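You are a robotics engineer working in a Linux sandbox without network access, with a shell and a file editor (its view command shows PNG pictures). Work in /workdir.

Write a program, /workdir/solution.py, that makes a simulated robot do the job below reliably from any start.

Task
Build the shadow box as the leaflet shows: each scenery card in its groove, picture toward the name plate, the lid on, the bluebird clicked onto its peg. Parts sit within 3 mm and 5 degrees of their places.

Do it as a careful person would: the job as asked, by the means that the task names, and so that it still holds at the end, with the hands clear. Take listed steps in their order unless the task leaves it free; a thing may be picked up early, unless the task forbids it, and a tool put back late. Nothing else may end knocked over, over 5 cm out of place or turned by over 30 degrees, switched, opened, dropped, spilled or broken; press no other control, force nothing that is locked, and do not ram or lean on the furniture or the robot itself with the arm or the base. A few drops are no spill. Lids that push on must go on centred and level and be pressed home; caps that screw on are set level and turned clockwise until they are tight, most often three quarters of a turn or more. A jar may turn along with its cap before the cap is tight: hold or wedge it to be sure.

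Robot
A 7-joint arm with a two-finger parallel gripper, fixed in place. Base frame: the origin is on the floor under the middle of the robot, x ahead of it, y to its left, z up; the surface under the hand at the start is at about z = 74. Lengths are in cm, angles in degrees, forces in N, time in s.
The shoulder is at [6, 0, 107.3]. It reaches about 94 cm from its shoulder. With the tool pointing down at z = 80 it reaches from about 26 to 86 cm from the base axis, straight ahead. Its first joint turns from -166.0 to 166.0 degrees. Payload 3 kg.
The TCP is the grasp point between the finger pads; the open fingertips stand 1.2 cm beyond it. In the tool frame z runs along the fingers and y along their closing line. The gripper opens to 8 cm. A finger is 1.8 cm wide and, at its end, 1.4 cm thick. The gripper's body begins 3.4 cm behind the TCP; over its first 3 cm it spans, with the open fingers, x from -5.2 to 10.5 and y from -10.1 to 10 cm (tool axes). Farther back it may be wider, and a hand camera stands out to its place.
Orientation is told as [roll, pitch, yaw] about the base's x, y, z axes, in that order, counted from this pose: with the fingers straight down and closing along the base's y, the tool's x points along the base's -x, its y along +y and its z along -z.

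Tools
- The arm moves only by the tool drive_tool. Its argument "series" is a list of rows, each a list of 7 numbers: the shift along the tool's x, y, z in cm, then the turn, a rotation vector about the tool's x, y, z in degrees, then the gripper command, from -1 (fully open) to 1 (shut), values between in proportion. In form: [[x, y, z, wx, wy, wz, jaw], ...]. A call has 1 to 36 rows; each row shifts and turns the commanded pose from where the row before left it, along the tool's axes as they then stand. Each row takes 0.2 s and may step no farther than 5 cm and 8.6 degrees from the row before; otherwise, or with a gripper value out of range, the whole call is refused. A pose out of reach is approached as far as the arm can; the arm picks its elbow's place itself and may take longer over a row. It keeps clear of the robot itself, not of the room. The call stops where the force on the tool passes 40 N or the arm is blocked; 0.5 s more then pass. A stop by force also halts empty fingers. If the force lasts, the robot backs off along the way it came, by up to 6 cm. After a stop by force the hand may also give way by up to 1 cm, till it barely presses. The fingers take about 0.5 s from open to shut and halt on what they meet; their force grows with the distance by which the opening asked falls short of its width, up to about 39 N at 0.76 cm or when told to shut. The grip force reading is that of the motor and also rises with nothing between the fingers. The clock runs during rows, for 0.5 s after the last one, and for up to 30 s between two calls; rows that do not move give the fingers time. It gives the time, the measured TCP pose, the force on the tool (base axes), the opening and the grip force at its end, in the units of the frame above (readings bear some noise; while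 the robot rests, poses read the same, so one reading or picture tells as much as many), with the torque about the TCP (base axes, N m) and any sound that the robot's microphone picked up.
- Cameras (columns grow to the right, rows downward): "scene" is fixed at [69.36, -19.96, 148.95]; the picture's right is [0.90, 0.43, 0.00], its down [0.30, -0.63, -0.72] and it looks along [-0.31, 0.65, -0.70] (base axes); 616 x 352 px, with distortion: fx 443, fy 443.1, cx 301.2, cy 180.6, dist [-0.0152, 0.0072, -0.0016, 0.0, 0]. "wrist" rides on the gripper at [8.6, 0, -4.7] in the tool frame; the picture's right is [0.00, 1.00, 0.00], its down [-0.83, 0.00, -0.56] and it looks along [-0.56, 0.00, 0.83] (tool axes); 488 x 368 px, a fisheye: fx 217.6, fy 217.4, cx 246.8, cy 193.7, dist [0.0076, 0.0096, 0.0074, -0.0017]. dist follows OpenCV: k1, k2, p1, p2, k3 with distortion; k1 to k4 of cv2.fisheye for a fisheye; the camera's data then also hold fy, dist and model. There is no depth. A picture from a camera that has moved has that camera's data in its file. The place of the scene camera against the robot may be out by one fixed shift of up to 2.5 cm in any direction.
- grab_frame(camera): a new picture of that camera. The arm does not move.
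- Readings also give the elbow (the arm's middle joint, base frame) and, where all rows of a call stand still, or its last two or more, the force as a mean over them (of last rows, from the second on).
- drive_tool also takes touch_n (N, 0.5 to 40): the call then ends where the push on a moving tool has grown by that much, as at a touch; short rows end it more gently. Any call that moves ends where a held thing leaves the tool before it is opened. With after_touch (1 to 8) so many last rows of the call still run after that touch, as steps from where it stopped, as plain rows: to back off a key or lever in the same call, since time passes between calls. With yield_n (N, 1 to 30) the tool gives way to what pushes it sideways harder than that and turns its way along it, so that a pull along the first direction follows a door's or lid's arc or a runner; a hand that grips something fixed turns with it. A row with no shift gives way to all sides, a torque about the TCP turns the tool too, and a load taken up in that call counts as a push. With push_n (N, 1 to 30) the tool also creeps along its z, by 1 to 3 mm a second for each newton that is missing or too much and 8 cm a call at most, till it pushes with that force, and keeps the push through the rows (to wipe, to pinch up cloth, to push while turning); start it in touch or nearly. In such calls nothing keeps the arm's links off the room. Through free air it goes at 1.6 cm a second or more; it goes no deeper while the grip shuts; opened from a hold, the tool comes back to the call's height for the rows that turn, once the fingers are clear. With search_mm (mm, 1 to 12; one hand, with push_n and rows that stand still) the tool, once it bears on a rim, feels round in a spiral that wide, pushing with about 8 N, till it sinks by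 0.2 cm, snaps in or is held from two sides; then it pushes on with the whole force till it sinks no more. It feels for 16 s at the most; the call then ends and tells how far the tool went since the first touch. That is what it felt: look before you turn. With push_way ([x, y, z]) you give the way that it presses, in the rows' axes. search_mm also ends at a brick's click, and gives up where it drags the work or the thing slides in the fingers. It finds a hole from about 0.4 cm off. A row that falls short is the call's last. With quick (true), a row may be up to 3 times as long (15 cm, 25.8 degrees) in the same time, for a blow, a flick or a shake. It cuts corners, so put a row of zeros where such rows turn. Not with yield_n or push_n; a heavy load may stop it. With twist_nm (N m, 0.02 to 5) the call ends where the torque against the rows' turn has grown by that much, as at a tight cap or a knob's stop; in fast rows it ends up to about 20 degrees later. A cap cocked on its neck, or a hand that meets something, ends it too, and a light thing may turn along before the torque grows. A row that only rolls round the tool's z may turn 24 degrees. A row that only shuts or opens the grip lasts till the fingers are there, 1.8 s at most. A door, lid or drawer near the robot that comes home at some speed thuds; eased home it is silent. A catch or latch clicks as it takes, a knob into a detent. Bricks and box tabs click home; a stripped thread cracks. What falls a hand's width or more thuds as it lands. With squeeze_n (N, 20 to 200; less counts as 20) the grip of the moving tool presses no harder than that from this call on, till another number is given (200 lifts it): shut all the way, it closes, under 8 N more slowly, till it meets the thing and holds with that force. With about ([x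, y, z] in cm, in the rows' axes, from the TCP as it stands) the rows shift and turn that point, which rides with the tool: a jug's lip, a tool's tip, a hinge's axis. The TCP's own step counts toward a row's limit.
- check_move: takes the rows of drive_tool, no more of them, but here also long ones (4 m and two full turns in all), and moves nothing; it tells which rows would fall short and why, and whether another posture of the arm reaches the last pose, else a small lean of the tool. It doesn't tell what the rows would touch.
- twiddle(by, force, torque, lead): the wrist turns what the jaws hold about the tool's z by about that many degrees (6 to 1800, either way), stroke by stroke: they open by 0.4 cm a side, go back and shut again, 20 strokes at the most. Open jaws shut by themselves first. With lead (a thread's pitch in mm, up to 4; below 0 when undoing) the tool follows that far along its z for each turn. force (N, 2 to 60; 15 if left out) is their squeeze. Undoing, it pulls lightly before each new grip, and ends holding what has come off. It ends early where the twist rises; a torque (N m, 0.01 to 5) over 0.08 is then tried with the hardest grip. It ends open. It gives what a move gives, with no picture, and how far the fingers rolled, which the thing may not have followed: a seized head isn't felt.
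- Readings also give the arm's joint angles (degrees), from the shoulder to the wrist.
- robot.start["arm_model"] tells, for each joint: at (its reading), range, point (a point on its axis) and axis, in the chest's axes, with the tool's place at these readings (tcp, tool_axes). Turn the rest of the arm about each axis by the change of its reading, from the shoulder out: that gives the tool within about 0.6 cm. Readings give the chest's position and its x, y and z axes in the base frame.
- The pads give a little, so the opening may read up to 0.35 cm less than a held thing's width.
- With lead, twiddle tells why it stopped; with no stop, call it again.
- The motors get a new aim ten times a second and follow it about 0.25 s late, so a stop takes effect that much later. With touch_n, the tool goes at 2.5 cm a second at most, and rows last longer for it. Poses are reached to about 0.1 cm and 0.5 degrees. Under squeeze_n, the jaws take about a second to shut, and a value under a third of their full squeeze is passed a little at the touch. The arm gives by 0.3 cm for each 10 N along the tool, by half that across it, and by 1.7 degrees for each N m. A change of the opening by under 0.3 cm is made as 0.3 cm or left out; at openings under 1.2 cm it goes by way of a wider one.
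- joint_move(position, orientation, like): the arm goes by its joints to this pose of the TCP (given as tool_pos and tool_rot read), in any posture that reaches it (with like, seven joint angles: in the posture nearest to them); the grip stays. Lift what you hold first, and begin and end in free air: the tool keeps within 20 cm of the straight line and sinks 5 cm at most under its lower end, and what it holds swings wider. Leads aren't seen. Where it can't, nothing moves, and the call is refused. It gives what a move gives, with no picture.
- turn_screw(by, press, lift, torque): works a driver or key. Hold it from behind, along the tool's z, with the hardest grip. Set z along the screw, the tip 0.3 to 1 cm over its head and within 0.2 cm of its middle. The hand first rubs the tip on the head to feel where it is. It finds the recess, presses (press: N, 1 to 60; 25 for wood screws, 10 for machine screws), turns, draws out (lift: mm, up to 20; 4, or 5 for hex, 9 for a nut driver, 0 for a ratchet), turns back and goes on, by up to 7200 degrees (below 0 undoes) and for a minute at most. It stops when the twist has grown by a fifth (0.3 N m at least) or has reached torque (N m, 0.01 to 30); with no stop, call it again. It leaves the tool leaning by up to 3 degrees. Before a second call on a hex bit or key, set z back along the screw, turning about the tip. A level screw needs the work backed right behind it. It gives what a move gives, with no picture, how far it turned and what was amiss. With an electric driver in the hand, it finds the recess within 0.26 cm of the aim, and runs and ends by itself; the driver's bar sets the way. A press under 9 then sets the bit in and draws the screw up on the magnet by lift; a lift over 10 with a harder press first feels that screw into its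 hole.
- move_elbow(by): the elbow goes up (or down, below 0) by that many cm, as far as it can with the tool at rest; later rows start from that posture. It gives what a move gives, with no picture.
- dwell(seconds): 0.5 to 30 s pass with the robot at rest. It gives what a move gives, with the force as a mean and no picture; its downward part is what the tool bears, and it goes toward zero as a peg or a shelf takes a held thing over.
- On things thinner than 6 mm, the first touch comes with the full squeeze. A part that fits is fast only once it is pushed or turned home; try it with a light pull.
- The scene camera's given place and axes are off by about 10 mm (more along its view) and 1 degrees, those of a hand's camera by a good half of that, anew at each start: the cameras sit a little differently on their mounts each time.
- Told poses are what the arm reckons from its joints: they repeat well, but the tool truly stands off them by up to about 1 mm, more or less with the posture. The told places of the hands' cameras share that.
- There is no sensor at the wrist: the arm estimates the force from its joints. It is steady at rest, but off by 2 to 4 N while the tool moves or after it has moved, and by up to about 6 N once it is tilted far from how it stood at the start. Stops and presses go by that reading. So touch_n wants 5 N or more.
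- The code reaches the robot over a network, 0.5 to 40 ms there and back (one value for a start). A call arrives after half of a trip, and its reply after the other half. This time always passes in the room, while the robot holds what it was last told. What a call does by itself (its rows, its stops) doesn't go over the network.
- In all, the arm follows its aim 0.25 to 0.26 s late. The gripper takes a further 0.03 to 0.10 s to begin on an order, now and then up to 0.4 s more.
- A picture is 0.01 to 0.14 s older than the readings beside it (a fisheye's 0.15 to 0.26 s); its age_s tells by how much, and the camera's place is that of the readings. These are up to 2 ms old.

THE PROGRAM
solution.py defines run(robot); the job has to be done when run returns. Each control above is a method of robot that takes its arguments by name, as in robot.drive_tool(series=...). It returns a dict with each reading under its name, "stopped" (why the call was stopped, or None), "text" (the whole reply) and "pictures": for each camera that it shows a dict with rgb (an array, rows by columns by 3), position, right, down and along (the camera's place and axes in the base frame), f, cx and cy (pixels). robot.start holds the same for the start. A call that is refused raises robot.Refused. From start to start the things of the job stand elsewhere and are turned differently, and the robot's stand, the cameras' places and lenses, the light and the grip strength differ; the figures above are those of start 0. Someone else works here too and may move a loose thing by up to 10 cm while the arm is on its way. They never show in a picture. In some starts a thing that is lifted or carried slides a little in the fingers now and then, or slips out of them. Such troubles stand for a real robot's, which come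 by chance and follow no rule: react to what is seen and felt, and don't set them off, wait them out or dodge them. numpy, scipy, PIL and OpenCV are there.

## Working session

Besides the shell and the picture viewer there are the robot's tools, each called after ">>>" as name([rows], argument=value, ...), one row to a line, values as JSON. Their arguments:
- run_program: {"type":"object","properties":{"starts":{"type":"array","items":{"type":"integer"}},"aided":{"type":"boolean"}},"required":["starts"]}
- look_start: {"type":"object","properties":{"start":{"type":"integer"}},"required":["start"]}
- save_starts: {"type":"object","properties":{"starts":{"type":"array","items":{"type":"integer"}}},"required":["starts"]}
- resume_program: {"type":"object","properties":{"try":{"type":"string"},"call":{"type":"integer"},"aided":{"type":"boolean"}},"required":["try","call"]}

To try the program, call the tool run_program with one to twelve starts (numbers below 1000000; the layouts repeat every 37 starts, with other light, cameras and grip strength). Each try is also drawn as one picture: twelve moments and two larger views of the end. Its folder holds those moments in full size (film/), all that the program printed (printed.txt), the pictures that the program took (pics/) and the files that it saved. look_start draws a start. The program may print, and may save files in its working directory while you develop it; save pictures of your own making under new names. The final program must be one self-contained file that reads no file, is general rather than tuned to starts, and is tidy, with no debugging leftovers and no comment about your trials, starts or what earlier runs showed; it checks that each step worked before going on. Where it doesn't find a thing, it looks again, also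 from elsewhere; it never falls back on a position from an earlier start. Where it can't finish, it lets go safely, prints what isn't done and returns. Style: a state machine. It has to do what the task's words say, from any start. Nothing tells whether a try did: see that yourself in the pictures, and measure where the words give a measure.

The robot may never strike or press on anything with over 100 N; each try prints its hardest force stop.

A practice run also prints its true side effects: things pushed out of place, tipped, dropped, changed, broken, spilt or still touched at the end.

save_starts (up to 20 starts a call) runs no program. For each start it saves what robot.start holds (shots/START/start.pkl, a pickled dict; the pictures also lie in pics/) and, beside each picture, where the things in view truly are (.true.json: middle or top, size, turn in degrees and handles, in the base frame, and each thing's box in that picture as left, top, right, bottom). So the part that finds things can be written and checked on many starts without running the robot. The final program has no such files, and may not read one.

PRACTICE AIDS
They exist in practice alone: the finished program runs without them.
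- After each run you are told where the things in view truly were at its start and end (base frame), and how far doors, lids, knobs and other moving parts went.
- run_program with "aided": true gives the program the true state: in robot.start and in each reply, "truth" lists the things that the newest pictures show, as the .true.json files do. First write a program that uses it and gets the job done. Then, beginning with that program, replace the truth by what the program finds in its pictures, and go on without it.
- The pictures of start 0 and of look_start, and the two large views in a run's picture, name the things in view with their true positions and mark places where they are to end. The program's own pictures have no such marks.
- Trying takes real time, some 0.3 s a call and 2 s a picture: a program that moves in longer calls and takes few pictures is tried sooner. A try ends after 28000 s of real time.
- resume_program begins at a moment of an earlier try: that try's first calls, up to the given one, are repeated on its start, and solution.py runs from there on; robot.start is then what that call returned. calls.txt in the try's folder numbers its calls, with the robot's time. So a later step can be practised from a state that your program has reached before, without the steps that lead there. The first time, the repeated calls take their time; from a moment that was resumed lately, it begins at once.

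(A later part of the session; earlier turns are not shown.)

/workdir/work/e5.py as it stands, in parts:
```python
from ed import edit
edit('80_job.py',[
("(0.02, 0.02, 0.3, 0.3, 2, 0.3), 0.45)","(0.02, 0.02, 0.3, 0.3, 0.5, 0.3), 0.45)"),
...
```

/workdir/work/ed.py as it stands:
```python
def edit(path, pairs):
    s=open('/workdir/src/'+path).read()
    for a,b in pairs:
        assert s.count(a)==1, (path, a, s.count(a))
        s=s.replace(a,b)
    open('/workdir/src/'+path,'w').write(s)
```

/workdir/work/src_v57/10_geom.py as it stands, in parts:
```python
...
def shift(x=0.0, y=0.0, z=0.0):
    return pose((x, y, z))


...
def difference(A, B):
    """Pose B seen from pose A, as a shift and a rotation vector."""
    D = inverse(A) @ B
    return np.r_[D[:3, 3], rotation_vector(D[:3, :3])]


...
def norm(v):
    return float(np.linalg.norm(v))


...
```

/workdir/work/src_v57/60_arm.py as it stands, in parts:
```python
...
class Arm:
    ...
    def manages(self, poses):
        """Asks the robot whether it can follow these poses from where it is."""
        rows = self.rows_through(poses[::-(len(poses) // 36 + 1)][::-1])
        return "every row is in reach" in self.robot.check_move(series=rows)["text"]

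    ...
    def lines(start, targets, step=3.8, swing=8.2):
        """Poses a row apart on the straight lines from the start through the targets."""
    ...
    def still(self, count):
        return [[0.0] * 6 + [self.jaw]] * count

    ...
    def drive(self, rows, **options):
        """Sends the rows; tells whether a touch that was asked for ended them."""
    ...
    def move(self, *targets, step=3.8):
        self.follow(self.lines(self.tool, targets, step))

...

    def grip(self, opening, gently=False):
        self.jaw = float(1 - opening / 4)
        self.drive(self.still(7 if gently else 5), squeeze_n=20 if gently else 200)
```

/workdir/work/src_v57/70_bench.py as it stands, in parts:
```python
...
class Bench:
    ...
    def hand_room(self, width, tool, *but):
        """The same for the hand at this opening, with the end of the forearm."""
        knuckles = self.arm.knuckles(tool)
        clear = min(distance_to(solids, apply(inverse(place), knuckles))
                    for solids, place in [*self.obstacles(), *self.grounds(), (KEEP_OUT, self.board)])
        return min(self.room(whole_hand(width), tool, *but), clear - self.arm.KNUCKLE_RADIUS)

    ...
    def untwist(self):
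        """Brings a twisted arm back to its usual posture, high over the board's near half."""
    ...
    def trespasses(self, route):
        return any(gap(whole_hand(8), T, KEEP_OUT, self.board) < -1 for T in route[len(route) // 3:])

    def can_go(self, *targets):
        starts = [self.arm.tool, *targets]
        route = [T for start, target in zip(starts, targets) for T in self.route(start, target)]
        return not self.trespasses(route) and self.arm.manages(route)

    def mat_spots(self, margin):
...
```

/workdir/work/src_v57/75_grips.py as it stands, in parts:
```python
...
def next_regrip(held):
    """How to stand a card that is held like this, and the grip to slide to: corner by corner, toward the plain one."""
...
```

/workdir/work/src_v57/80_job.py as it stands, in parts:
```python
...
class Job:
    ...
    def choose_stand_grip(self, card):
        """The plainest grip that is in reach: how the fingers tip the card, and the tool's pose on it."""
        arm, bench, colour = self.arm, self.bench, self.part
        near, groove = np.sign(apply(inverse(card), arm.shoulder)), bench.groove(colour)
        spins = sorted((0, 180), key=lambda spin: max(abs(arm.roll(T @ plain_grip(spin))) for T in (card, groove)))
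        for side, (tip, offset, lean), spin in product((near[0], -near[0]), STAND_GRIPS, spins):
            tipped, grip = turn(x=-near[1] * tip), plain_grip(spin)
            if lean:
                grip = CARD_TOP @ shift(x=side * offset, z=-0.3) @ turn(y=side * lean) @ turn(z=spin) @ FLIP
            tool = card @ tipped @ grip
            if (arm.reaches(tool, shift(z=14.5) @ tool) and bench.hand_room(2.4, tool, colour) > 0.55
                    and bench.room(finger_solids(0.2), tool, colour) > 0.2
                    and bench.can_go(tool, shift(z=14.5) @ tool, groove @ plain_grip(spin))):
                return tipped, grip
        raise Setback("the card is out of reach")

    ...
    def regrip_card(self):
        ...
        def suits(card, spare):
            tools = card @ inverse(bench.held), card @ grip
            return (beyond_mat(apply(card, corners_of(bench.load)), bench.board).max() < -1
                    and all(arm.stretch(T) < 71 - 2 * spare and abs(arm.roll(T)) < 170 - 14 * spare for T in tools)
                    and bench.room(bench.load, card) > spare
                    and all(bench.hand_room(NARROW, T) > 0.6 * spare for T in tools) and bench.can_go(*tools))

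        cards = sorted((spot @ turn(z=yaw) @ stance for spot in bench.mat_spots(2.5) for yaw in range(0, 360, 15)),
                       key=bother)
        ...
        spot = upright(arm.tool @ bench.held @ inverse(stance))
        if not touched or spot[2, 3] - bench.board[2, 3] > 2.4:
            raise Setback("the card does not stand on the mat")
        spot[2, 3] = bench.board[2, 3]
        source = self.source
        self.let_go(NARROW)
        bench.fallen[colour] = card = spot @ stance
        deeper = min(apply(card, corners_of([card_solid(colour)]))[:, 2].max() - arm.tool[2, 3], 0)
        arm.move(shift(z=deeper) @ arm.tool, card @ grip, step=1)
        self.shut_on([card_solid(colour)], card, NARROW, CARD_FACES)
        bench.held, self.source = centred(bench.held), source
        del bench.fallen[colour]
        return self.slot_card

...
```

```bash
cd /workdir && python3 - <<'E'
import sys; sys.path.insert(0,'work')
from ed import edit
edit('60_arm.py',[('''    def grip(self, opening, gently=False):
        self.jaw = float(1 - opening / 4)
        self.drive(self.still(7 if gently else 5), squeeze_n=20 if gently else 200)
''','''    def grip(self, opening, gently=False):
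        """The pads' first touch on a thin thing may set off the force stop; that counts only if the force lasts."""
        self.jaw, before = float(1 - opening / 4), self.tool
        rows, squeeze = self.still(7 if gently else 5), 20 if gently else 200
        try:
            self.drive(rows, squeeze_n=squeeze)
        except Setback:
            if norm(self.reading["contact_force"]) > 12 or norm(difference(before, self.tool)[:3]) > 1.1:
                raise
            self.drive(rows, squeeze_n=squeeze)
''')])
edit('80_job.py',[('''        arm, bench, colour = self.arm, self.bench, self.part
        stance, grip = next_regrip(bench.held)
''','''        arm, bench, colour = self.arm, self.bench, self.part
        bench.untwist()
        stance, grip = next_regrip(bench.held)
'''),
('''        arm.move(shift(z=deeper) @ arm.tool, card @ grip, step=1)
''','''        with suppress(Setback):  # however far the fingers get, they have to shut again, or the card falls over
            arm.move(shift(z=deeper) @ arm.tool, card @ grip, step=1)
''')])
E
grep -n "def fit_held_card" -A62 src/50_match.py; sed -n 200,410p src/70_bench.py
```

```text
189:def fit_held_card(view, card, colour, leeway=(2, 1, 0.5)):
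190-    """The pose of a card in the fingers, which shows edge-on: from that line, and from where the line ends.
191-
192-    leeway holds how far it may have shifted, slid down and turned about the pads.
193-    """
194-    def fit_line(start):
195-        return fit(HELD_CARD_SHAPES[colour], start, [view], (0.01, 0.15, 0.01, 1, 0.01, 1), (4, 3, 2))
196-
197-    def moved(x):
198-        return card @ shift(x[0], 0, CARD_HEIGHT + x[1]) @ turn(y=x[2]) @ shift(z=-CARD_HEIGHT)
199-
200-    def misses(x):
201-        rows = [view.pixels(apply(moved(x), corner))[1] - view.pixels(apply(card, end))[1]
202-                for corner, end in zip(corners, ends) if end is not None]
203-        return [*rows, *x / leeway]
204-
205-    card, slides = fit_line(card).pose, np.arange(-2.5, 2.51, 0.02)
206-    side = np.sign(apply(inverse(card), view.eye)[0])
207-    half = CARD_WIDTH / 2 - 0.08  # the very tip of the line is too faint to show
208-    corners = np.array([(side * half, 0, 0), (-side * half, 0, CARD_HEIGHT)])
209-    ends = (line_end(view, card, colour, corners[0] + grid(slides, 0, 0), UP),
210-            line_end(view, card, colour, corners[1] + grid(0, 0, slides), np.array([side, 0, 0])))
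211-    return fit_line(moved(least_squares(misses, np.zeros(3)).x))
212-
213-
214-def fit_knocked_card(view, card, colour):
215-    """The same for a card that may have turned far about the pads."""
216-    side = np.sign(apply(inverse(card), view.eye)[0])
217-    pixels = view.pixels(apply(card, grid(side * np.arange(2, 13, 0.25), 0, 0)))
218-    present = np.maximum(*(line_at(view, pixels, colour, breadth)[1] for breadth in (1, 2.5))) - 0.5
219-
220-    def merit(seen):
221-        end = view.pixels(apply(seen.pose, card_solid(colour).corners))[:, 1].min()
222-        return 0.3 * seen.score + np.mean(present * np.sign(pixels[:, 1] - end))
223-
224-    return max((fit_held_card(view, card @ CARD_TOP @ turn(y=angle) @ inverse(CARD_TOP), colour, (0.1, 1, 12))
225-                for angle in range(-40, 41, 5)), key=merit)
226-
227-
228-def card_evidence(view, colour, board, screens):
229-    """A picture of 1 where this card shows and -1 where it does not.
230-
231-    A card's back is as pale as the frame, the leaflet and the room, so it counts for less in front of those.
232-    """
233-    bench = np.min([unlikeness(view.rgb, c) for c in (MAT, TABLE, WOOD, WALNUT)], axis=0)
234-    front = np.min([unlikeness(view.rgb, np.multiply(CARD_COLOURS[colour], light) + sheen)
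235-                    for light, sheen in ((1, 0), (1.4, 0), (1.4, 45))], axis=0)
236-    front, back = (np.clip(12 * (np.minimum(bench, most) - unlike), -1, 1)
237-                   for unlike, most in ((front, 0.45), (unlikeness(view.rgb, CARD_BACK_LIT), 0.2)))
238-    rows, columns = front.shape
239-    ground = view.on_level(grid(np.arange(0, columns, 3), np.arange(0, rows, 3), 0)[:, :2], board[2, 3])
240-    plain = view.shows(ground, screens) & np.all(np.abs(apply(inverse(board), ground)[:, :2]) < (50, 19), axis=1)
241-    plain = cv2.erode(np.uint8(plain).reshape(-1, len(front[0, ::3])), np.ones((3, 3)))
242-    plain = cv2.resize(plain, (columns, rows), interpolation=cv2.INTER_NEAREST)
243-    return np.float32(np.maximum(front, np.minimum(back, 0.2 + plain)))
244-
245-
246-def search_table_edge(views, board, screens):
247-    """The line at which the table's colour ends on the robot's side: a pose with y toward the board."""
248-    middle = board @ shift(y=-BOARD_WIDTH / 2, z=-BOARD_THICKNESS)
249-    edges = [middle @ shift(y=-margin) @ turn(z=yaw)
250-             for margin in np.arange(1, 14, 0.1) for yaw in np.arange(-8, 8, 0.4)]
251-    outer, inner = (np.array([apply(edge, grid(np.arange(-40, 41, 2), y, 0)) for edge in edges]) for y in (-0.3, 0.3))
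        views = [self.look_from(self.arm.gaze(middle, 30, 0, sideways, 30)) for sideways in (-12, 12)]
        screens = [([card_solid(CARDS[0])], card) for card in cards]
        costs = [face_costs(card, colours, views, screens, STAND_LEANS)[0] for card in cards]
        self.waiting = {colours[k]: stands[row] for row, k in zip(*linear_sum_assignment(costs))}

    def look_from_any(self, tools):
        """A picture from the first of these poses that has room, in a list; or an empty list."""
        return [self.look_from(T) for T in islice((T for T in tools if self.hand_room(8, T) > 2 and self.can_go(T)), 1)]

    def views_of(self, point, spin):
        """Pictures of the point from above and from either side, each from as near as there is room."""
        return [view for tilt in ((0, 0), (25, 10), (-25, 10))
                for view in self.look_from_any(self.arm.gaze(point, far, spin, *tilt) for far in (27, 32, 37))]

    def view_of_face(self, card):
        """A picture from as squarely before either face of the card as there is room."""
        tools = [self.arm.gaze(apply(card, CARD_MIDDLE), 27, *angles)
                 for angles in product((0, -45, -90, 45, -135), (-30, 0, 30), (0, 30))]
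        return self.look_from_any(sorted(tools, key=lambda T: -abs(facing(card, apply(T, CAMERA_PLACE))))[:15])

    def could_rest(self, colour, card):
        """Whether the card would not float there, nor run through a thing, nor be another card or the leaflet."""
        body = [card_solid(colour)]
        ground = self.over_ground(body, card)
        others = [place for name, place in self.cards().items() if name != colour]
        others += [self.groove(name) for name in CARDS if name in self.placed]
        return (ground > -0.4 and gap(body, card, FRAME.solids, self.frame) > -0.5
                and gap(body, card, KEEP_OUT, self.board) > -1.0
                and (abs(card[2, 1]) > 0.95 or apply(inverse(self.board) @ card, CARD_MIDDLE)[1] < BOARD_WIDTH / 2 + 2)
                and all(gap(body, card, body, other) > -1.0 for other in others)
                and all(norm(apply(card, CARD_MIDDLE) - apply(other, CARD_MIDDLE)) > 0.6 for other in others)
                and min(ground, *(gap(body, card, *thing) for thing in self.obstacles(colour))) < 0.5)

    def sight_card(self, colour, views, guess, spots=None):
        """The best fit of the loose card near the guess or the spots, be it in a stand, in a groove or anyhow."""
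        spots = [apply(guess, CARD_MIDDLE)] if spots is None else spots
        before, screens = self.fallen[colour], self.obstacles(*self.fallen, "stands", "lid", "bird")
        slots = [self.board @ shift(x + along, y) for x, y in STANDS for along in (0, -1.5, 1.5, -3, 3)]
        slots += [self.groove(name) for name in CARDS]
        starts = [guess, *(T for T in slots if norm((T[:3, 3] - spots[0])[:2]) < 8 and self.could_rest(colour, T))]
        starts += [start for spot in spots for start in search_card(colour, views, self.board, spot, screens)]
        seen = [fit_loose_card(colour, start, before, views, screens) for start in starts]
        return max((s for s in seen if self.could_rest(colour, s.pose)), key=lambda s: s.score,
                   default=Sighting(before, 0.0, 0))

    def search_card(self, colour, spin):
        """Looks for a loose card round where it was last, and then all over the board."""
        def close_sighting(card):
            views = self.views_of(apply(card, CARD_MIDDLE), spin)
            if len(views) < 2:
                return Sighting(card, 0.0, 0)
            seen = self.sight_card(colour, views, card)
            if seen.score > 0.4 and all(abs(facing(seen.pose, view.eye)) < 0.45 for view in views):
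                seen = self.sight_card(colour, views + self.view_of_face(seen.pose), seen.pose)
            return seen

        before = self.fallen[colour]
        seen = close_sighting(before)
        if seen.score > 0.5 and norm(apply(before, CARD_MIDDLE) - apply(seen.pose, CARD_MIDDLE)) > 8:
            seen = close_sighting(seen.pose)
        if seen.score < 0.65:
            far = self.sight_card(colour, self.overview(spin), seen.pose, apply(self.board, BOARD_THIRDS))
            seen = best_of([seen, close_sighting(far.pose)])
        if seen.score < 0.5:
            raise Setback("the card is not in sight")
        above = self.over_ground([card_solid(colour)], seen.pose)
        self.fallen[colour] = shift(z=-above * (abs(above) < 0.25)) @ seen.pose

    # ---- the frame

    def groove(self, colour):
        return self.frame @ shift(0, GROOVES[CARDS.index(colour)], FRAME_FLOOR)

    def fit_frame(self, start, views, leeway=(1, 1, 0.5, 0.5, 0.5, 4)):
        """The grooves repeat, so fits that start a groove further on compete with the plain one."""
        FRAME.cover = ROUGH_FRAME.cover = self.slotted()
        screens = self.obstacles("frame", "stands", "lid", "bird")
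        plain, *others = (fit(ROUGH_FRAME, start @ shift(y=y), views, leeway, (6, 4, 2), screens)
                          for y in (0, -2.4, 2.4))
        best = best_of([plain._replace(score=plain.score + 0.04), *others])
        return fit(FRAME, best.pose, views, leeway, (3, 2, 2), screens)

    def search_frame(self, views):
        starts = search_outline(FRAME, FRAME_HEIGHT, views, self.board @ shift(x=18), 26, 20, 6)
        best = best_of(self.fit_frame(start, views) for start in starts)
        if best.score < 0.35:
            raise Setback("the frame is not in sight")
        self.frame = upright(best.pose if self.frame is None else turned_like(best.pose, self.frame))

    def calibrate(self, overview):
        """Looks at the frame from several more sides to learn how the camera sits on the hand."""
        views = list(overview)
        for angles in ((0, 0, 0), (45, 20, 0), (45, -20, 0), (-45, 0, 20), (-135, -20, 0), (-135, 20, 0)):
            views.append(self.look_from(self.arm.gaze(apply(self.frame, (0, 0, 7)), 24, *angles)))
            single = self.fit_frame(self.frame, views[-1:])
            if single.score < 0.5 or norm(difference(self.frame, single.pose)[:3]) > 2.5:
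                raise Setback("the frame is not where it was")
            joint = fit(FRAME, self.frame, views, (1, 1, 0.5, 0.3, 0.3, 3), (10, 6, 4, 2, 2), (), MOUNT_LEEWAY)
            self.frame, self.mount = joint.pose, views[0].mount
        if joint.score < 0.65:
            raise Setback("the views of the frame do not agree")
        self.frame = upright(plate_forward(self.frame, views))

    def track_frame(self, view):
        """Brings the frame's pose up to date from a close view."""
        seen = self.fit_frame(self.frame, [view], (1, 1, 0.1, 0.03, 0.03, 4))
        if seen.score < 0.55 or norm(difference(self.frame, seen.pose)[:3]) > 1.0:
            raise Setback("the frame is not where it was")
        self.frame = upright(seen.pose)

    # ---- the lid

    def search_lid(self, views, heights):
        """Looks for the lid at these heights above the board."""
        screens = self.obstacles("lid", "bird", "stands", "frame")
        best = best_of(fit(LID, start, views, (1, 1, 0.5, 3, 3, 4), (6, 4, 3, 2), screens + self.screens_at(height))
                       for height in heights
                       for start in search_outline(LID, LID_TOP, views, self.board @ shift(z=height), 55, 22, 4,
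                                                   screens + self.screens_at(height)))
        if best.score < 0.45:
            raise Setback("the lid is not in sight")
        self.lid = best.pose

    def screens_at(self, height):
        return [(FRAME_BULK, self.frame)] if height < FRAME_HEIGHT / 2 else []

    def track_lid(self, view):
        screens = self.screens_at(self.lid[2, 3] - self.board[2, 3])
        if "bird" in self.placed:
            screens = [(BIRD_BULK, self.bird)]
        seen = fit(LID, self.lid, [view], (1, 1, 0.5, 3, 3, 4), (8, 5, 3, 2, 2), screens)
        if seen.score < 0.55:
            raise Setback("the lid is not where it was")
        self.lid = seen.pose

    def frame_under_lid(self):
        return turned_like(upright(self.lid) @ shift(z=-LID_SEAT), self.frame)

    # ---- the bird

    def bird_spots(self, views, plan, count):
        """Places on the plan where blue and orange paint lie side by side, the likeliest first."""
        total, weight = 0, 1e-6
        for view in views:
            rgb, seen = plan.picture(view, self.obstacles("bird", "stands", "lid"))
            seen = cv2.erode(np.uint8(seen), np.ones((7, 7))).astype(bool)
            blue, orange = (cv2.GaussianBlur(np.float32(seen & mask), None, 5) for mask in bird_paint(rgb))
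            trust = seen / np.sum((plan.points - view.eye) ** 2, -1)
            total, weight = total + trust * blue * np.sqrt(orange + 0.002), weight + trust
        return [spot[:3, 3] for spot in peaks((total / weight)[None], plan, np.zeros(1), count, 6.0)]

    def spot_bird(self, views):
        self.leads = self.bird_spots(views, Plan(self.board @ shift(x=20, z=1), 34, 22, 0.25), 3)
        self.bird = pose(self.leads[0] - UP)
        if "lid" in self.placed:
            self.leads.insert(1, apply(self.lid, (0, 0, LID_BLOCK + 2)))
            self.leads += self.bird_spots(views, Plan(self.lid @ shift(z=LID_TOP + 0.5), 10, 11, 0.25), 1)

    def expect_bird(self, place):
        self.bird, self.leads = place, [apply(place, (0, 0, 2))]

    def fit_bird(self, spot, views):
        """The pose of the bird near this spot: standing, lying on either side or, failing that, on its edge."""
        screens = self.obstacles("bird", "stands")
        normal, moment = np.zeros((3, 3)), np.zeros(3)
        for view in views:
            pixels = grid(np.arange(view.rgb.shape[1]), np.arange(view.rgb.shape[0]), 0)[:, :2]
            points = view.on_level(pixels[np.logical_or(*bird_paint(view.rgb)).ravel()], spot[2] + 0.7)
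            points = points[np.linalg.norm(points - spot, axis=1) < 5]
            points = points[view.shows(points, screens)]
            if len(points) < 100:
                return Sighting(pose(spot), 0.0, 0)
            ray = unit(points.mean(0) - view.eye)
            across = np.eye(3) - np.outer(ray, ray)
            normal, moment = normal + across, moment + across @ view.eye
        middle = np.linalg.solve(normal + 0.01 * np.eye(3), moment + 0.01 * spot)
        leeway, seen = (0.5, 0.5, 0.5, 12, 12, 12), []
        for rests in ([turn(x=tilt) for tilt in (BIRD_LYING, -BIRD_LYING, 0)], [turn(y=tip) for tip in BIRD_ON_EDGE]):
            starts = [flat(*middle, yaw) @ rest @ shift(z=-2.4) for yaw in range(0, 360, 20) for rest in rests]
            rough = sorted((fit(ROUGH_BIRD, start, views, leeway, (8, 5, 3), screens) for start in starts),
                           key=lambda s: -s.score)
            seen += [fit(BIRD, s.pose, views, leeway, (5, 3, 2, 2), screens) for s in rough[:4]]
            if best_of(seen).score > 0.7:
                break
        return best_of(seen)

    def look_at_bird(self, spot):
        """Two close views from as far apart as the things round it allow."""
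        tools = [self.arm.gaze(spot, 22, spin, sideways, outward)
                 for spin in (0, -45, -90, 45, -135) for sideways in (-15, 0, 15) for outward in (0, 15)]
        ring, back = spot + grid((-2.5, 2.5), (-2.5, 2.5), 0), inverse(self.frame)
        tools = [T for T in tools if self.arm.reaches(T) and self.hand_room(8, T, "bird") > 2
                 and not hidden(FRAME_BULK[:1], apply(back @ T, CAMERA_PLACE), apply(back, ring)).any()]

        def bother(pair):
            first, second, now = map(self.arm.roll, (*pair, self.arm.tool))
            apart = norm(apply(pair[0], CAMERA_PLACE) - apply(pair[1], CAMERA_PLACE))
            return abs(first - second) / 45 + abs(first - now) / 90 - min(apart, 14)

        pair = next((pair for pair in sorted(product(tools, tools), key=bother)[:30] if self.can_go(*pair)), None)
        if pair is None:
            return Sighting(pose(spot), 0.0, 0)
        return self.fit_bird(spot, [self.look_from(T) for T in pair])

    def search_bird(self):
        for spot in self.leads:
            seen = self.look_at_bird(spot)
            if seen.score > 0.55:
                self.bird = seen.pose
                return
        raise Setback("the bird is not in sight")
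```

```bash
cd /workdir && python3 - <<'E'
import sys; sys.path.insert(0,'work')
from ed import edit
edit('70_bench.py',[('''    def can_go(self, *targets):
        starts = [self.arm.tool, *targets]
        route = [T for start, target in zip(starts, targets) for T in self.route(start, target)]
        return not self.trespasses(route) and self.arm.manages(route)
''','''    def can_go(self, *targets, then=()):
        """Whether the hand can go over everything from target to target, and then straight on through these poses."""
        starts = [self.arm.tool, *targets]
        route = [T for start, target in zip(starts, targets) for T in self.route(start, target)]
        return not self.trespasses(route) and self.arm.manages(route + self.arm.lines(route[-1], then))
''')])
edit('80_job.py',[('''                    and all(bench.hand_room(NARROW, T) > 0.6 * spare for T in tools) and bench.can_go(*tools))
''','''                    and all(bench.hand_room(NARROW, T) > 0.6 * spare for T in tools)
                    and bench.can_go(tools[0], then=tools[1:]))
''')])
E
work/build.sh
```

```text
2552 solution.py
```

>>> run_program(starts=[3012,3013,3014,3015,3016,3017,3018,3019,3020,3021,3022,3023], aided=true)

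```text
start 3012: the program ran to its end; ended at 423 s after 249 calls; force stops 1, the hardest at 40 N; side effects: none; picture: runs/065_start3012/film.png
truly, at the start (base frame, cm): shadow box frame middle [40.0, 38.7, 80.7], turned -47.0 degrees; blue scenery card middle [23.7, 70.7, 79.9], turned -47.0 degrees; purple scenery card middle [24.4, 49.4, 79.9], turned -47.0 degrees; teal scenery card middle [13.5, 61.1, 79.9], turned -47.0 degrees; green scenery card middle [34.6, 58.9, 79.9], turned -47.0 degrees; brown scenery card middle [19.1, 44.5, 79.9], turned -47.0 degrees; yellow scenery card middle [18.6, 65.9, 79.9], turned -47.0 degrees; red scenery card middle [29.3, 54.0, 79.9], turned -47.0 degrees; shadow box lid middle [51.6, 20.4, 77.1], turned 124.0 degrees; wooden bluebird middle [57.5, 7.8, 75.9], turned 58.0 degrees; shadow box project board middle [39.5, 38.3, 75.2], turned -47.0 degrees
truly, at the end (base frame, cm): shadow box frame middle [40.1, 38.6, 80.7], turned -47.0 degrees; blue scenery card middle [46.0, 44.2, 81.5], turned -47.0 degrees; purple scenery card middle [44.2, 42.5, 81.5], turned -47.0 degrees; teal scenery card middle [42.5, 40.9, 81.5], turned -47.0 degrees; green scenery card middle [40.8, 39.2, 81.5], turned -47.0 degrees; brown scenery card middle [39.0, 37.6, 81.5], turned -47.0 degrees; yellow scenery card middle [37.2, 36.0, 81.5], turned -47.0 degrees; red scenery card middle [35.5, 34.4, 81.5], turned -47.0 degrees; shadow box lid middle [40.7, 39.2, 88.0], turned 133.0 degrees; wooden bluebird middle [40.7, 39.2, 91.1], turned -47.0 degrees; shadow box project board middle [39.5, 38.3, 75.2], turned -47.0 degrees; shadow box leaflet middle [55.5, 67.3, 87.3], turned -44.0 degrees
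The shadow box is built.
SETBACKS [] heard [('seek<peg_bird', 'snap')]
cpu 24 s, calls 249, views 63

start 3013: the program ran to its end; ended at 437 s after 254 calls; force stops 0; side effects: none; picture: runs/065_start3013/film.png
truly, at the start (base frame, cm): shadow box frame middle [29.5, 41.9, 80.7], turned -47.0 degrees; blue scenery card middle [15.0, 82.4, 79.9], turned -42.0 degrees; purple scenery card middle [17.3, 61.2, 79.9], turned -42.0 degrees; teal scenery card middle [5.5, 72.0, 79.9], turned -42.0 degrees; green scenery card middle [26.8, 71.6, 79.9], turned -42.0 degrees; brown scenery card middle [12.5, 55.9, 79.9], turned -42.0 degrees; yellow scenery card middle [10.3, 77.2, 79.9], turned -42.0 degrees; red scenery card middle [21.9, 66.2, 79.9], turned -42.0 degrees; shadow box lid middle [52.5, 38.8, 77.1], turned -47.0 degrees; wooden bluebird middle [40.6, 28.0, 75.9], turned 94.0 degrees; shadow box project board middle [33.4, 51.3, 75.2], turned -42.0 degrees
truly, at the end (base frame, cm): shadow box frame middle [29.5, 41.9, 80.7], turned -47.0 degrees; blue scenery card middle [35.4, 47.4, 81.5], turned -47.0 degrees; purple scenery card middle [33.6, 45.8, 81.5], turned -47.0 degrees; teal scenery card middle [31.9, 44.2, 81.5], turned -47.0 degrees; green scenery card middle [30.1, 42.5, 81.5], turned -47.0 degrees; brown scenery card middle [28.4, 40.8, 81.5], turned -47.0 degrees; yellow scenery card middle [26.6, 39.2, 81.5], turned -47.0 degrees; red scenery card middle [24.9, 37.6, 81.5], turned -47.0 degrees; shadow box lid middle [30.2, 42.6, 88.0], turned -47.0 degrees; wooden bluebird middle [30.2, 42.6, 91.1], turned -47.0 degrees; shadow box project board middle [33.4, 51.3, 75.2], turned -42.0 degrees
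The shadow box is built.
SETBACKS [] heard [('press<press_bird', 'snap')]
cpu 24 s, calls 254, views 63

start 3014: the program ran to its end; ended at 466 s after 271 calls; force stops 0; side effects: none; picture: runs/065_start3014/film.png
truly, at the start (base frame, cm): shadow box frame middle [31.0, 33.0, 80.7], turned -52.0 degrees; blue scenery card middle [19.6, 70.5, 79.9], turned -44.0 degrees; purple scenery card middle [21.6, 49.3, 79.9], turned -44.0 degrees; teal scenery card middle [10.0, 60.3, 79.9], turned -44.0 degrees; green scenery card middle [31.2, 59.4, 79.9], turned -44.0 degrees; brown scenery card middle [16.6, 44.1, 79.9], turned -44.0 degrees; yellow scenery card middle [14.8, 65.4, 79.9], turned -44.0 degrees; red scenery card middle [26.3, 54.2, 79.9], turned -44.0 degrees; shadow box lid middle [54.9, 16.0, 77.1], turned -67.0 degrees; wooden bluebird middle [35.3, 20.8, 75.8], turned 45.0 degrees
truly, at the end (base frame, cm): shadow box frame middle [31.0, 33.0, 80.7], turned -52.0 degrees; blue scenery card middle [37.3, 38.0, 81.5], turned -52.0 degrees; purple scenery card middle [35.4, 36.6, 81.5], turned -52.0 degrees; teal scenery card middle [33.6, 35.0, 81.5], turned -52.0 degrees; green scenery card middle [31.7, 33.5, 81.5], turned -52.0 degrees; brown scenery card middle [29.8, 32.1, 81.5], turned -52.0 degrees; yellow scenery card middle [27.9, 30.6, 81.5], turned -52.0 degrees; red scenery card middle [26.1, 29.1, 81.5], turned -52.0 degrees; shadow box lid middle [31.7, 33.6, 88.0], turned -52.0 degrees; wooden bluebird middle [31.7, 33.6, 91.1], turned -52.0 degrees; shadow box project board middle [37.4, 39.1, 75.2], turned -44.0 degrees
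The shadow box is built.
SETBACKS [('pick_bird', 'bird', 'stopped in row 6: the held thing left the tool; the commanded pose is ')] heard [('feel<peg_bird', 'snap')]
cpu 27 s, calls 271, views 69

start 3015: the program ran to its end; ended at 488 s after 254 calls; force stops 0; side effects: none; picture: runs/065_start3015/film.png
truly, at the start (base frame, cm): shadow box frame middle [37.0, 40.5, 80.7], turned 134.0 degrees; blue scenery card middle [22.0, 70.9, 79.9], turned -45.0 degrees; purple scenery card middle [23.4, 49.7, 79.9], turned -45.0 degrees; teal scenery card middle [12.1, 61.0, 79.9], turned -45.0 degrees; green scenery card middle [33.3, 59.6, 79.9], turned -45.0 degrees; brown scenery card middle [18.3, 44.7, 79.9], turned -45.0 degrees; yellow scenery card middle [17.0, 66.0, 79.9], turned -45.0 degrees; red scenery card middle [28.2, 54.5, 79.9], turned -45.0 degrees; shadow box lid middle [48.3, 14.2, 77.1], turned 38.0 degrees; wooden bluebird middle [35.9, 21.3, 75.8], turned 3.0 degrees
truly, at the end (base frame, cm): shadow box frame middle [36.9, 39.7, 80.7], turned 135.0 degrees; blue scenery card middle [31.2, 34.0, 81.5], turned 135.0 degrees; purple scenery card middle [32.9, 35.7, 81.5], turned 135.0 degrees; teal scenery card middle [34.6, 37.4, 81.5], turned 135.0 degrees; green scenery card middle [36.3, 39.0, 81.5], turned 135.0 degrees; brown scenery card middle [38.0, 40.8, 81.5], turned 135.0 degrees; yellow scenery card middle [39.7, 42.5, 81.5], turned 135.0 degrees; red scenery card middle [41.4, 44.1, 81.5], turned 135.0 degrees; shadow box lid middle [36.3, 39.0, 88.0], turned -45.0 degrees; wooden bluebird middle [36.3, 39.0, 91.1], turned 135.0 degrees; shadow box project board middle [38.9, 39.1, 75.2],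 turned -45.0 degrees; shadow box leaflet middle [58.3, 60.0, 87.3], turned -41.0 degrees
The shadow box is built.
SETBACKS [] heard [('seek<peg_bird', 'snap')]
cpu 24 s, calls 254, views 63

start 3016: the program ran to its end; ended at 463 s after 276 calls; force stops 0; side effects: none; picture: runs/065_start3016/film.png
truly, at the start (base frame, cm): shadow box frame middle [42.7, 36.0, 80.7], turned -44.0 degrees; blue scenery card middle [24.7, 67.0, 79.9], turned -44.0 degrees; purple scenery card middle [26.5, 45.8, 79.9], turned -44.0 degrees; teal scenery card middle [15.0, 56.9, 79.9], turned -44.0 degrees; green scenery card middle [36.2, 55.9, 79.9], turned -44.0 degrees; brown scenery card middle [21.6, 40.7, 79.9], turned -44.0 degrees; yellow scenery card middle [19.8, 61.9, 79.9], turned -44.0 degrees; red scenery card middle [31.2, 50.7, 79.9], turned -44.0 degrees; shadow box lid middle [48.1, 16.7, 77.1], turned 136.0 degrees; wooden bluebird middle [65.3, 12.9, 75.9], turned -108.0 degrees
truly, at the end (base frame, cm): shadow box frame middle [42.7, 36.0, 80.7], turned -43.0 degrees; blue scenery card middle [48.2, 41.8, 81.5], turned -43.0 degrees; purple scenery card middle [46.5, 40.1, 81.5], turned -43.0 degrees; teal scenery card middle [45.0, 38.4, 81.5], turned -43.0 degrees; green scenery card middle [43.3, 36.6, 81.5], turned -44.0 degrees; brown scenery card middle [41.6, 34.8, 81.5], turned -44.0 degrees; yellow scenery card middle [40.0, 33.2, 81.5], turned -43.0 degrees; red scenery card middle [38.3, 31.4, 81.5], turned -43.0 degrees; shadow box lid middle [43.3, 36.7, 88.0], turned 137.0 degrees; wooden bluebird middle [43.3, 36.7, 91.1], turned -43.0 degrees; shadow box project board middle [42.3, 35.5, 75.2], turned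 -44.0 degrees; shadow box leaflet middle [67.5, 57.6, 87.3], turned -57.0 degrees
The shadow box is built.
SETBACKS [('slot_card', 'purple', 'stopped in row 3: the held thing left the tool; the commanded pose is ')] heard [('feel<peg_bird', 'snap')]
cpu 38 s, calls 276, views 71

start 3017: the program ran to its end; ended at 413 s after 247 calls; force stops 0; side effects: none; picture: runs/065_start3017/film.png
truly, at the start (base frame, cm): shadow box frame middle [43.3, 42.4, 80.7], turned -45.0 degrees; blue scenery card middle [25.9, 73.8, 79.9], turned -45.0 degrees; purple scenery card middle [27.3, 52.6, 79.9], turned -45.0 degrees; teal scenery card middle [16.0, 63.9, 79.9], turned -45.0 degrees; green scenery card middle [37.2, 62.5, 79.9], turned -45.0 degrees; brown scenery card middle [22.3, 47.5, 79.9], turned -45.0 degrees; yellow scenery card middle [20.9, 68.8, 79.9], turned -45.0 degrees; red scenery card middle [32.1, 57.4, 79.9], turned -45.0 degrees; shadow box lid middle [61.5, 31.9, 77.1], turned 156.0 degrees; wooden bluebird middle [56.4, 8.0, 75.8], turned -50.0 degrees; shadow box project board middle [42.9, 42.0, 75.2], turned -45.0 degrees
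truly, at the end (base frame, cm): shadow box frame middle [43.3, 42.4, 80.7], turned -45.0 degrees; blue scenery card middle [48.9, 48.2, 81.5], turned -45.0 degrees; purple scenery card middle [47.2, 46.4, 81.5], turned -45.0 degrees; teal scenery card middle [45.5, 44.8, 81.5], turned -45.0 degrees; green scenery card middle [43.9, 43.0, 81.5], turned -45.0 degrees; brown scenery card middle [42.1, 41.3, 81.5], turned -45.0 degrees; yellow scenery card middle [40.5, 39.6, 81.5], turned -44.0 degrees; red scenery card middle [38.8, 37.9, 81.5], turned -45.0 degrees; shadow box lid middle [43.8, 43.0, 88.0], turned 135.0 degrees; wooden bluebird middle [43.8, 43.0, 91.1], turned -45.0 degrees; shadow box project board middle [42.9, 42.0, 75.2], turned -45.0 degrees; shadow box leaflet middle [69.9, 61.8, 87.3], turned -50.0 degrees
The shadow box is built.
SETBACKS [] heard [('seek<peg_bird', 'snap')]
cpu 24 s, calls 247, views 63

start 3018: the program ran to its end; ended at 517 s after 276 calls; force stops 0; side effects: none; picture: runs/065_start3018/film.png
truly, at the start (base frame, cm): shadow box frame middle [38.8, 51.0, 80.7], turned 138.0 degrees; blue scenery card middle [23.5, 80.9, 79.9], turned -44.0 degrees; purple scenery card middle [25.4, 59.7, 79.9], turned -44.0 degrees; teal scenery card middle [13.8, 70.7, 79.9], turned -44.0 degrees; green scenery card middle [35.1, 69.8, 79.9], turned -44.0 degrees; brown scenery card middle [20.5, 54.5, 79.9], turned -43.0 degrees; yellow scenery card middle [18.7, 75.8, 79.9], turned -44.0 degrees; red scenery card middle [30.1, 64.6, 79.9], turned -44.0 degrees; shadow box lid middle [58.0, 30.0, 77.1], turned 113.0 degrees; wooden bluebird middle [66.6, 17.5, 75.9], turned 23.0 degrees; shadow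 box project board middle [41.3, 49.5, 75.2], turned -44.0 degrees
truly, at the end (base frame, cm): shadow box frame middle [39.1, 50.9, 80.7], turned 138.0 degrees; blue scenery card middle [33.7, 44.9, 81.5], turned 138.0 degrees; purple scenery card middle [35.3, 46.7, 81.5], turned 138.0 degrees; teal scenery card middle [37.0, 48.4, 81.5], turned 138.0 degrees; green scenery card middle [38.5, 50.2, 81.5], turned 138.0 degrees; brown scenery card middle [40.1, 52.0, 81.5], turned 138.0 degrees; yellow scenery card middle [41.8, 53.7, 81.5], turned 138.0 degrees; red scenery card middle [43.3, 55.6, 81.5], turned 138.0 degrees; shadow box lid middle [38.5, 50.2, 88.0], turned 138.0 degrees; wooden bluebird middle [38.5, 50.2, 91.1], turned 138.0 degrees; shadow box project board middle [41.3, 49.5, 75.2], turned -44.0 degrees; shadow box leaflet middle [55.1, 79.3, 87.3], turned -39.0 degrees
The shadow box is built.
SETBACKS [] heard [('feel<peg_bird', 'snap')]
cpu 28 s, calls 276, views 67

start 3019: the program ran to its end; ended at 418 s after 246 calls; force stops 0; side effects: none; picture: runs/065_start3019/film.png
truly, at the start (base frame, cm): shadow box frame middle [48.3, 43.1, 80.7], turned -46.0 degrees; blue scenery card middle [31.3, 74.6, 79.9], turned -46.0 degrees; purple scenery card middle [32.5, 53.4, 79.9], turned -46.0 degrees; teal scenery card middle [21.3, 64.9, 79.9], turned -46.0 degrees; green scenery card middle [42.5, 63.2, 79.9], turned -46.0 degrees; brown scenery card middle [27.4, 48.4, 79.9], turned -46.0 degrees; yellow scenery card middle [26.3, 69.8, 79.9], turned -46.0 degrees; red scenery card middle [37.3, 58.2, 79.9], turned -46.0 degrees; shadow box lid middle [64.0, 29.0, 77.1], turned -46.0 degrees;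 wooden bluebird middle [53.4, 19.5, 75.9], turned 45.0 degrees
truly, at the end (base frame, cm): shadow box frame middle [48.4, 43.0, 80.7], turned -46.0 degrees; blue scenery card middle [54.1, 48.7, 81.5], turned -46.0 degrees; purple scenery card middle [52.4, 47.1, 81.5], turned -45.0 degrees; teal scenery card middle [50.7, 45.4, 81.5], turned -46.0 degrees; green scenery card middle [49.0, 43.7, 81.5], turned -46.0 degrees; brown scenery card middle [47.3, 41.9, 81.5], turned -46.0 degrees; yellow scenery card middle [45.5, 40.4, 81.5], turned -45.0 degrees; red scenery card middle [43.8, 38.7, 81.5], turned -45.0 degrees; shadow box lid middle [49.0, 43.7, 88.0], turned -46.0 degrees; wooden bluebird middle [49.0, 43.7, 91.1], turned -46.0 degrees; shadow box project board middle [47.9, 42.7, 75.2], turned -46.0 degrees; shadow box leaflet middle [62.6, 74.4, 87.3], turned -50.0 degrees
The shadow box is built.
SETBACKS [] heard [('feel<peg_bird', 'snap')]
cpu 24 s, calls 246, views 63

start 3020: the program ran to its end; ended at 479 s after 266 calls; force stops 0; side effects: none; picture: runs/065_start3020/film.png
truly, at the start (base frame, cm): shadow box frame middle [58.1, 48.1, 80.7], turned -60.0 degrees; blue scenery card middle [37.5, 78.4, 79.9], turned -46.0 degrees; purple scenery card middle [38.4, 57.1, 79.9], turned -46.0 degrees; teal scenery card middle [27.4, 68.7, 79.9], turned -46.0 degrees; green scenery card middle [48.5, 66.8, 79.9], turned -46.0 degrees; brown scenery card middle [33.2, 52.2, 79.9], turned -46.0 degrees; yellow scenery card middle [32.4, 73.5, 79.9], turned -46.0 degrees; red scenery card middle [43.3, 61.8, 79.9], turned -46.0 degrees; shadow box lid middle [69.6, 32.3, 77.1], turned -46.0 degrees; wooden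 bluebird middle [59.9, 20.9, 75.9], turned 101.0 degrees; shadow box project board middle [53.7, 46.2, 75.2], turned -46.0 degrees
truly, at the end (base frame, cm): shadow box frame middle [58.0, 48.1, 80.7], turned -60.0 degrees; blue scenery card middle [65.0, 52.2, 81.5], turned -60.0 degrees; purple scenery card middle [62.9, 51.0, 81.5], turned -60.0 degrees; teal scenery card middle [60.9, 49.7, 81.5], turned -60.0 degrees; green scenery card middle [58.8, 48.7, 81.5], turned -60.0 degrees; brown scenery card middle [56.7, 47.5, 81.5], turned -60.0 degrees; yellow scenery card middle [54.6, 46.3, 81.5], turned -60.0 degrees; red scenery card middle [52.5, 45.1, 81.5], turned -60.0 degrees; shadow box lid middle [58.8, 48.6, 88.0], turned -60.0 degrees; wooden bluebird middle [58.8, 48.6, 91.1], turned -60.0 degrees; shadow box project board middle [53.7, 46.2, 75.2], turned -46.0 degrees; shadow box leaflet middle [75.5, 69.8, 87.3], turned -33.0 degrees
The shadow box is built.
SETBACKS [] heard [('seek<peg_bird', 'snap')]
cpu 27 s, calls 266, views 63

start 3021: the program ran to its end; ended at 437 s after 255 calls; force stops 0; side effects: none; picture: runs/065_start3021/film.png
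truly, at the start (base frame, cm): shadow box frame middle [37.8, 46.4, 80.7], turned -47.0 degrees; blue scenery card middle [21.6, 78.4, 79.9], turned -47.0 degrees; purple scenery card middle [22.2, 57.2, 79.9], turned -47.0 degrees; teal scenery card middle [11.3, 68.9, 79.9], turned -47.0 degrees; green scenery card middle [32.5, 66.7, 79.9], turned -47.0 degrees; brown scenery card middle [16.9, 52.3, 79.9], turned -47.0 degrees; yellow scenery card middle [16.5, 73.7, 79.9], turned -47.0 degrees; red scenery card middle [27.2, 61.8, 79.9], turned -47.0 degrees; shadow box lid middle [53.0, 31.9, 77.1], turned -47.0 degrees; wooden bluebird middle [41.7, 22.3, 75.9], turned 160.0 degrees; shadow box project board middle [37.3, 46.0, 75.2], turned -47.0 degrees
truly, at the end (base frame, cm): shadow box frame middle [37.8, 46.4, 80.7], turned -48.0 degrees; blue scenery card middle [43.8, 51.8, 81.5], turned -48.0 degrees; purple scenery card middle [42.0, 50.3, 81.5], turned -48.0 degrees; teal scenery card middle [40.2, 48.6, 81.5], turned -48.0 degrees; green scenery card middle [38.4, 47.1, 81.5], turned -48.0 degrees; brown scenery card middle [36.7, 45.4, 81.5], turned -48.0 degrees; yellow scenery card middle [34.9, 43.8, 81.5], turned -48.0 degrees; red scenery card middle [33.2, 42.2, 81.5], turned -48.0 degrees; shadow box lid middle [38.4, 47.0, 88.0], turned -48.0 degrees; wooden bluebird middle [38.4, 47.0, 91.1], turned -48.0 degrees; shadow box project board middle [37.3, 46.0, 75.2], turned -47.0 degrees; shadow box leaflet middle [60.1, 70.1, 87.3], turned -50.0 degrees
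The shadow box is built.
SETBACKS [] heard [('press<press_bird', 'snap')]
cpu 25 s, calls 255, views 63

start 3022: the program ran to its end; ended at 662 s after 361 calls; force stops 0; side effects: none; picture: runs/065_start3022/film.png
truly, at the start (base frame, cm): shadow box frame middle [35.9, 29.2, 80.7], turned -57.0 degrees; blue scenery card middle [21.9, 67.3, 79.9], turned -42.0 degrees; purple scenery card middle [24.4, 46.2, 79.9], turned -42.0 degrees; teal scenery card middle [12.5, 56.9, 79.9], turned -42.0 degrees; green scenery card middle [33.8, 56.6, 79.9], turned -42.0 degrees; brown scenery card middle [19.7, 40.9, 79.9], turned -42.0 degrees; yellow scenery card middle [17.2, 62.1, 79.9], turned -42.0 degrees; red scenery card middle [29.0, 51.3, 79.9], turned -42.0 degrees; shadow box lid middle [57.5, 23.9, 77.1], turned -42.0 degrees; wooden bluebird middle [52.8, 6.5, 75.9], turned -176.0 degrees; shadow box project board middle [40.6, 36.5, 75.2], turned -42.0 degrees
truly, at the end (base frame, cm): shadow box frame middle [35.9, 29.2, 80.7], turned -57.0 degrees; blue scenery card middle [42.6, 33.6, 81.5], turned -57.0 degrees; purple scenery card middle [40.6, 32.3, 81.5], turned -57.0 degrees; teal scenery card middle [38.6, 31.0, 81.5], turned -57.0 degrees; green scenery card middle [36.7, 29.7, 81.5], turned -57.0 degrees; brown scenery card middle [34.6, 28.5, 81.5], turned -57.0 degrees; yellow scenery card middle [32.6, 27.1, 81.5], turned -57.0 degrees; red scenery card middle [30.5, 25.8, 81.5], turned -57.0 degrees; shadow box lid middle [36.6, 29.7, 88.0], turned -57.0 degrees; wooden bluebird middle [36.6, 29.7, 91.1], turned -57.0 degrees; shadow box project board middle [40.6, 36.5, 75.2], turned -42.0 degrees
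The shadow box is built.
SETBACKS [('slot_card', 'blue', 'stopped in row 10: the held thing left the tool; the commanded pose is'), ('pick_card', 'purple', 'a pose is out of reach')] heard [('slot_card', 'thud'), ('feel<peg_bird', 'snap')]
cpu 111 s, calls 361, views 91

start 3023: the program ran to its end; ended at 460 s after 270 calls; force stops 0; side effects: none; picture: runs/065_start3023/film.png
truly, at the start (base frame, cm): shadow box frame middle [28.1, 50.7, 80.7], turned -44.0 degrees; blue scenery card middle [10.2, 81.8, 79.9], turned -44.0 degrees; purple scenery card middle [11.9, 60.6, 79.9], turned -44.0 degrees; teal scenery card middle [0.4, 71.8, 79.9], turned -44.0 degrees; green scenery card middle [21.7, 70.7, 79.9], turned -44.0 degrees; brown scenery card middle [7.0, 55.5, 79.9], turned -44.0 degrees; yellow scenery card middle [5.3, 76.8, 79.9], turned -44.0 degrees; red scenery card middle [16.7, 65.5, 79.9], turned -44.0 degrees; shadow box lid middle [44.1, 37.1, 77.1], turned -44.0 degrees; wooden bluebird middle [54.4, 32.6, 75.9], turned -128.0 degrees; shadow box project board middle [27.7, 50.3, 75.2], turned -44.0 degrees
truly, at the end (base frame, cm): shadow box frame middle [28.3, 50.7, 80.7], turned -44.0 degrees; blue scenery card middle [34.0, 56.5, 81.5], turned -44.0 degrees; purple scenery card middle [32.3, 54.7, 81.5], turned -44.0 degrees; teal scenery card middle [30.6, 53.0, 81.5], turned -44.0 degrees; green scenery card middle [28.9, 51.3, 81.5], turned -44.0 degrees; brown scenery card middle [27.2, 49.6, 81.5], turned -44.0 degrees; yellow scenery card middle [25.5, 47.9, 81.5], turned -44.0 degrees; red scenery card middle [23.9, 46.2, 81.5], turned -44.0 degrees; shadow box lid middle [28.9, 51.4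, 88.0], turned -44.0 degrees; wooden bluebird middle [28.9, 51.4, 91.1], turned -44.0 degrees; shadow box project board middle [27.7, 50.3, 75.2], turned -44.0 degrees; shadow box leaflet middle [48.7, 74.8, 87.3], turned -34.0 degrees
The shadow box is built.
SETBACKS [('pick_bird', 'bird', 'the bird is not where it was')] heard [('feel<peg_bird', 'snap')]
cpu 28 s, calls 270, views 69
```

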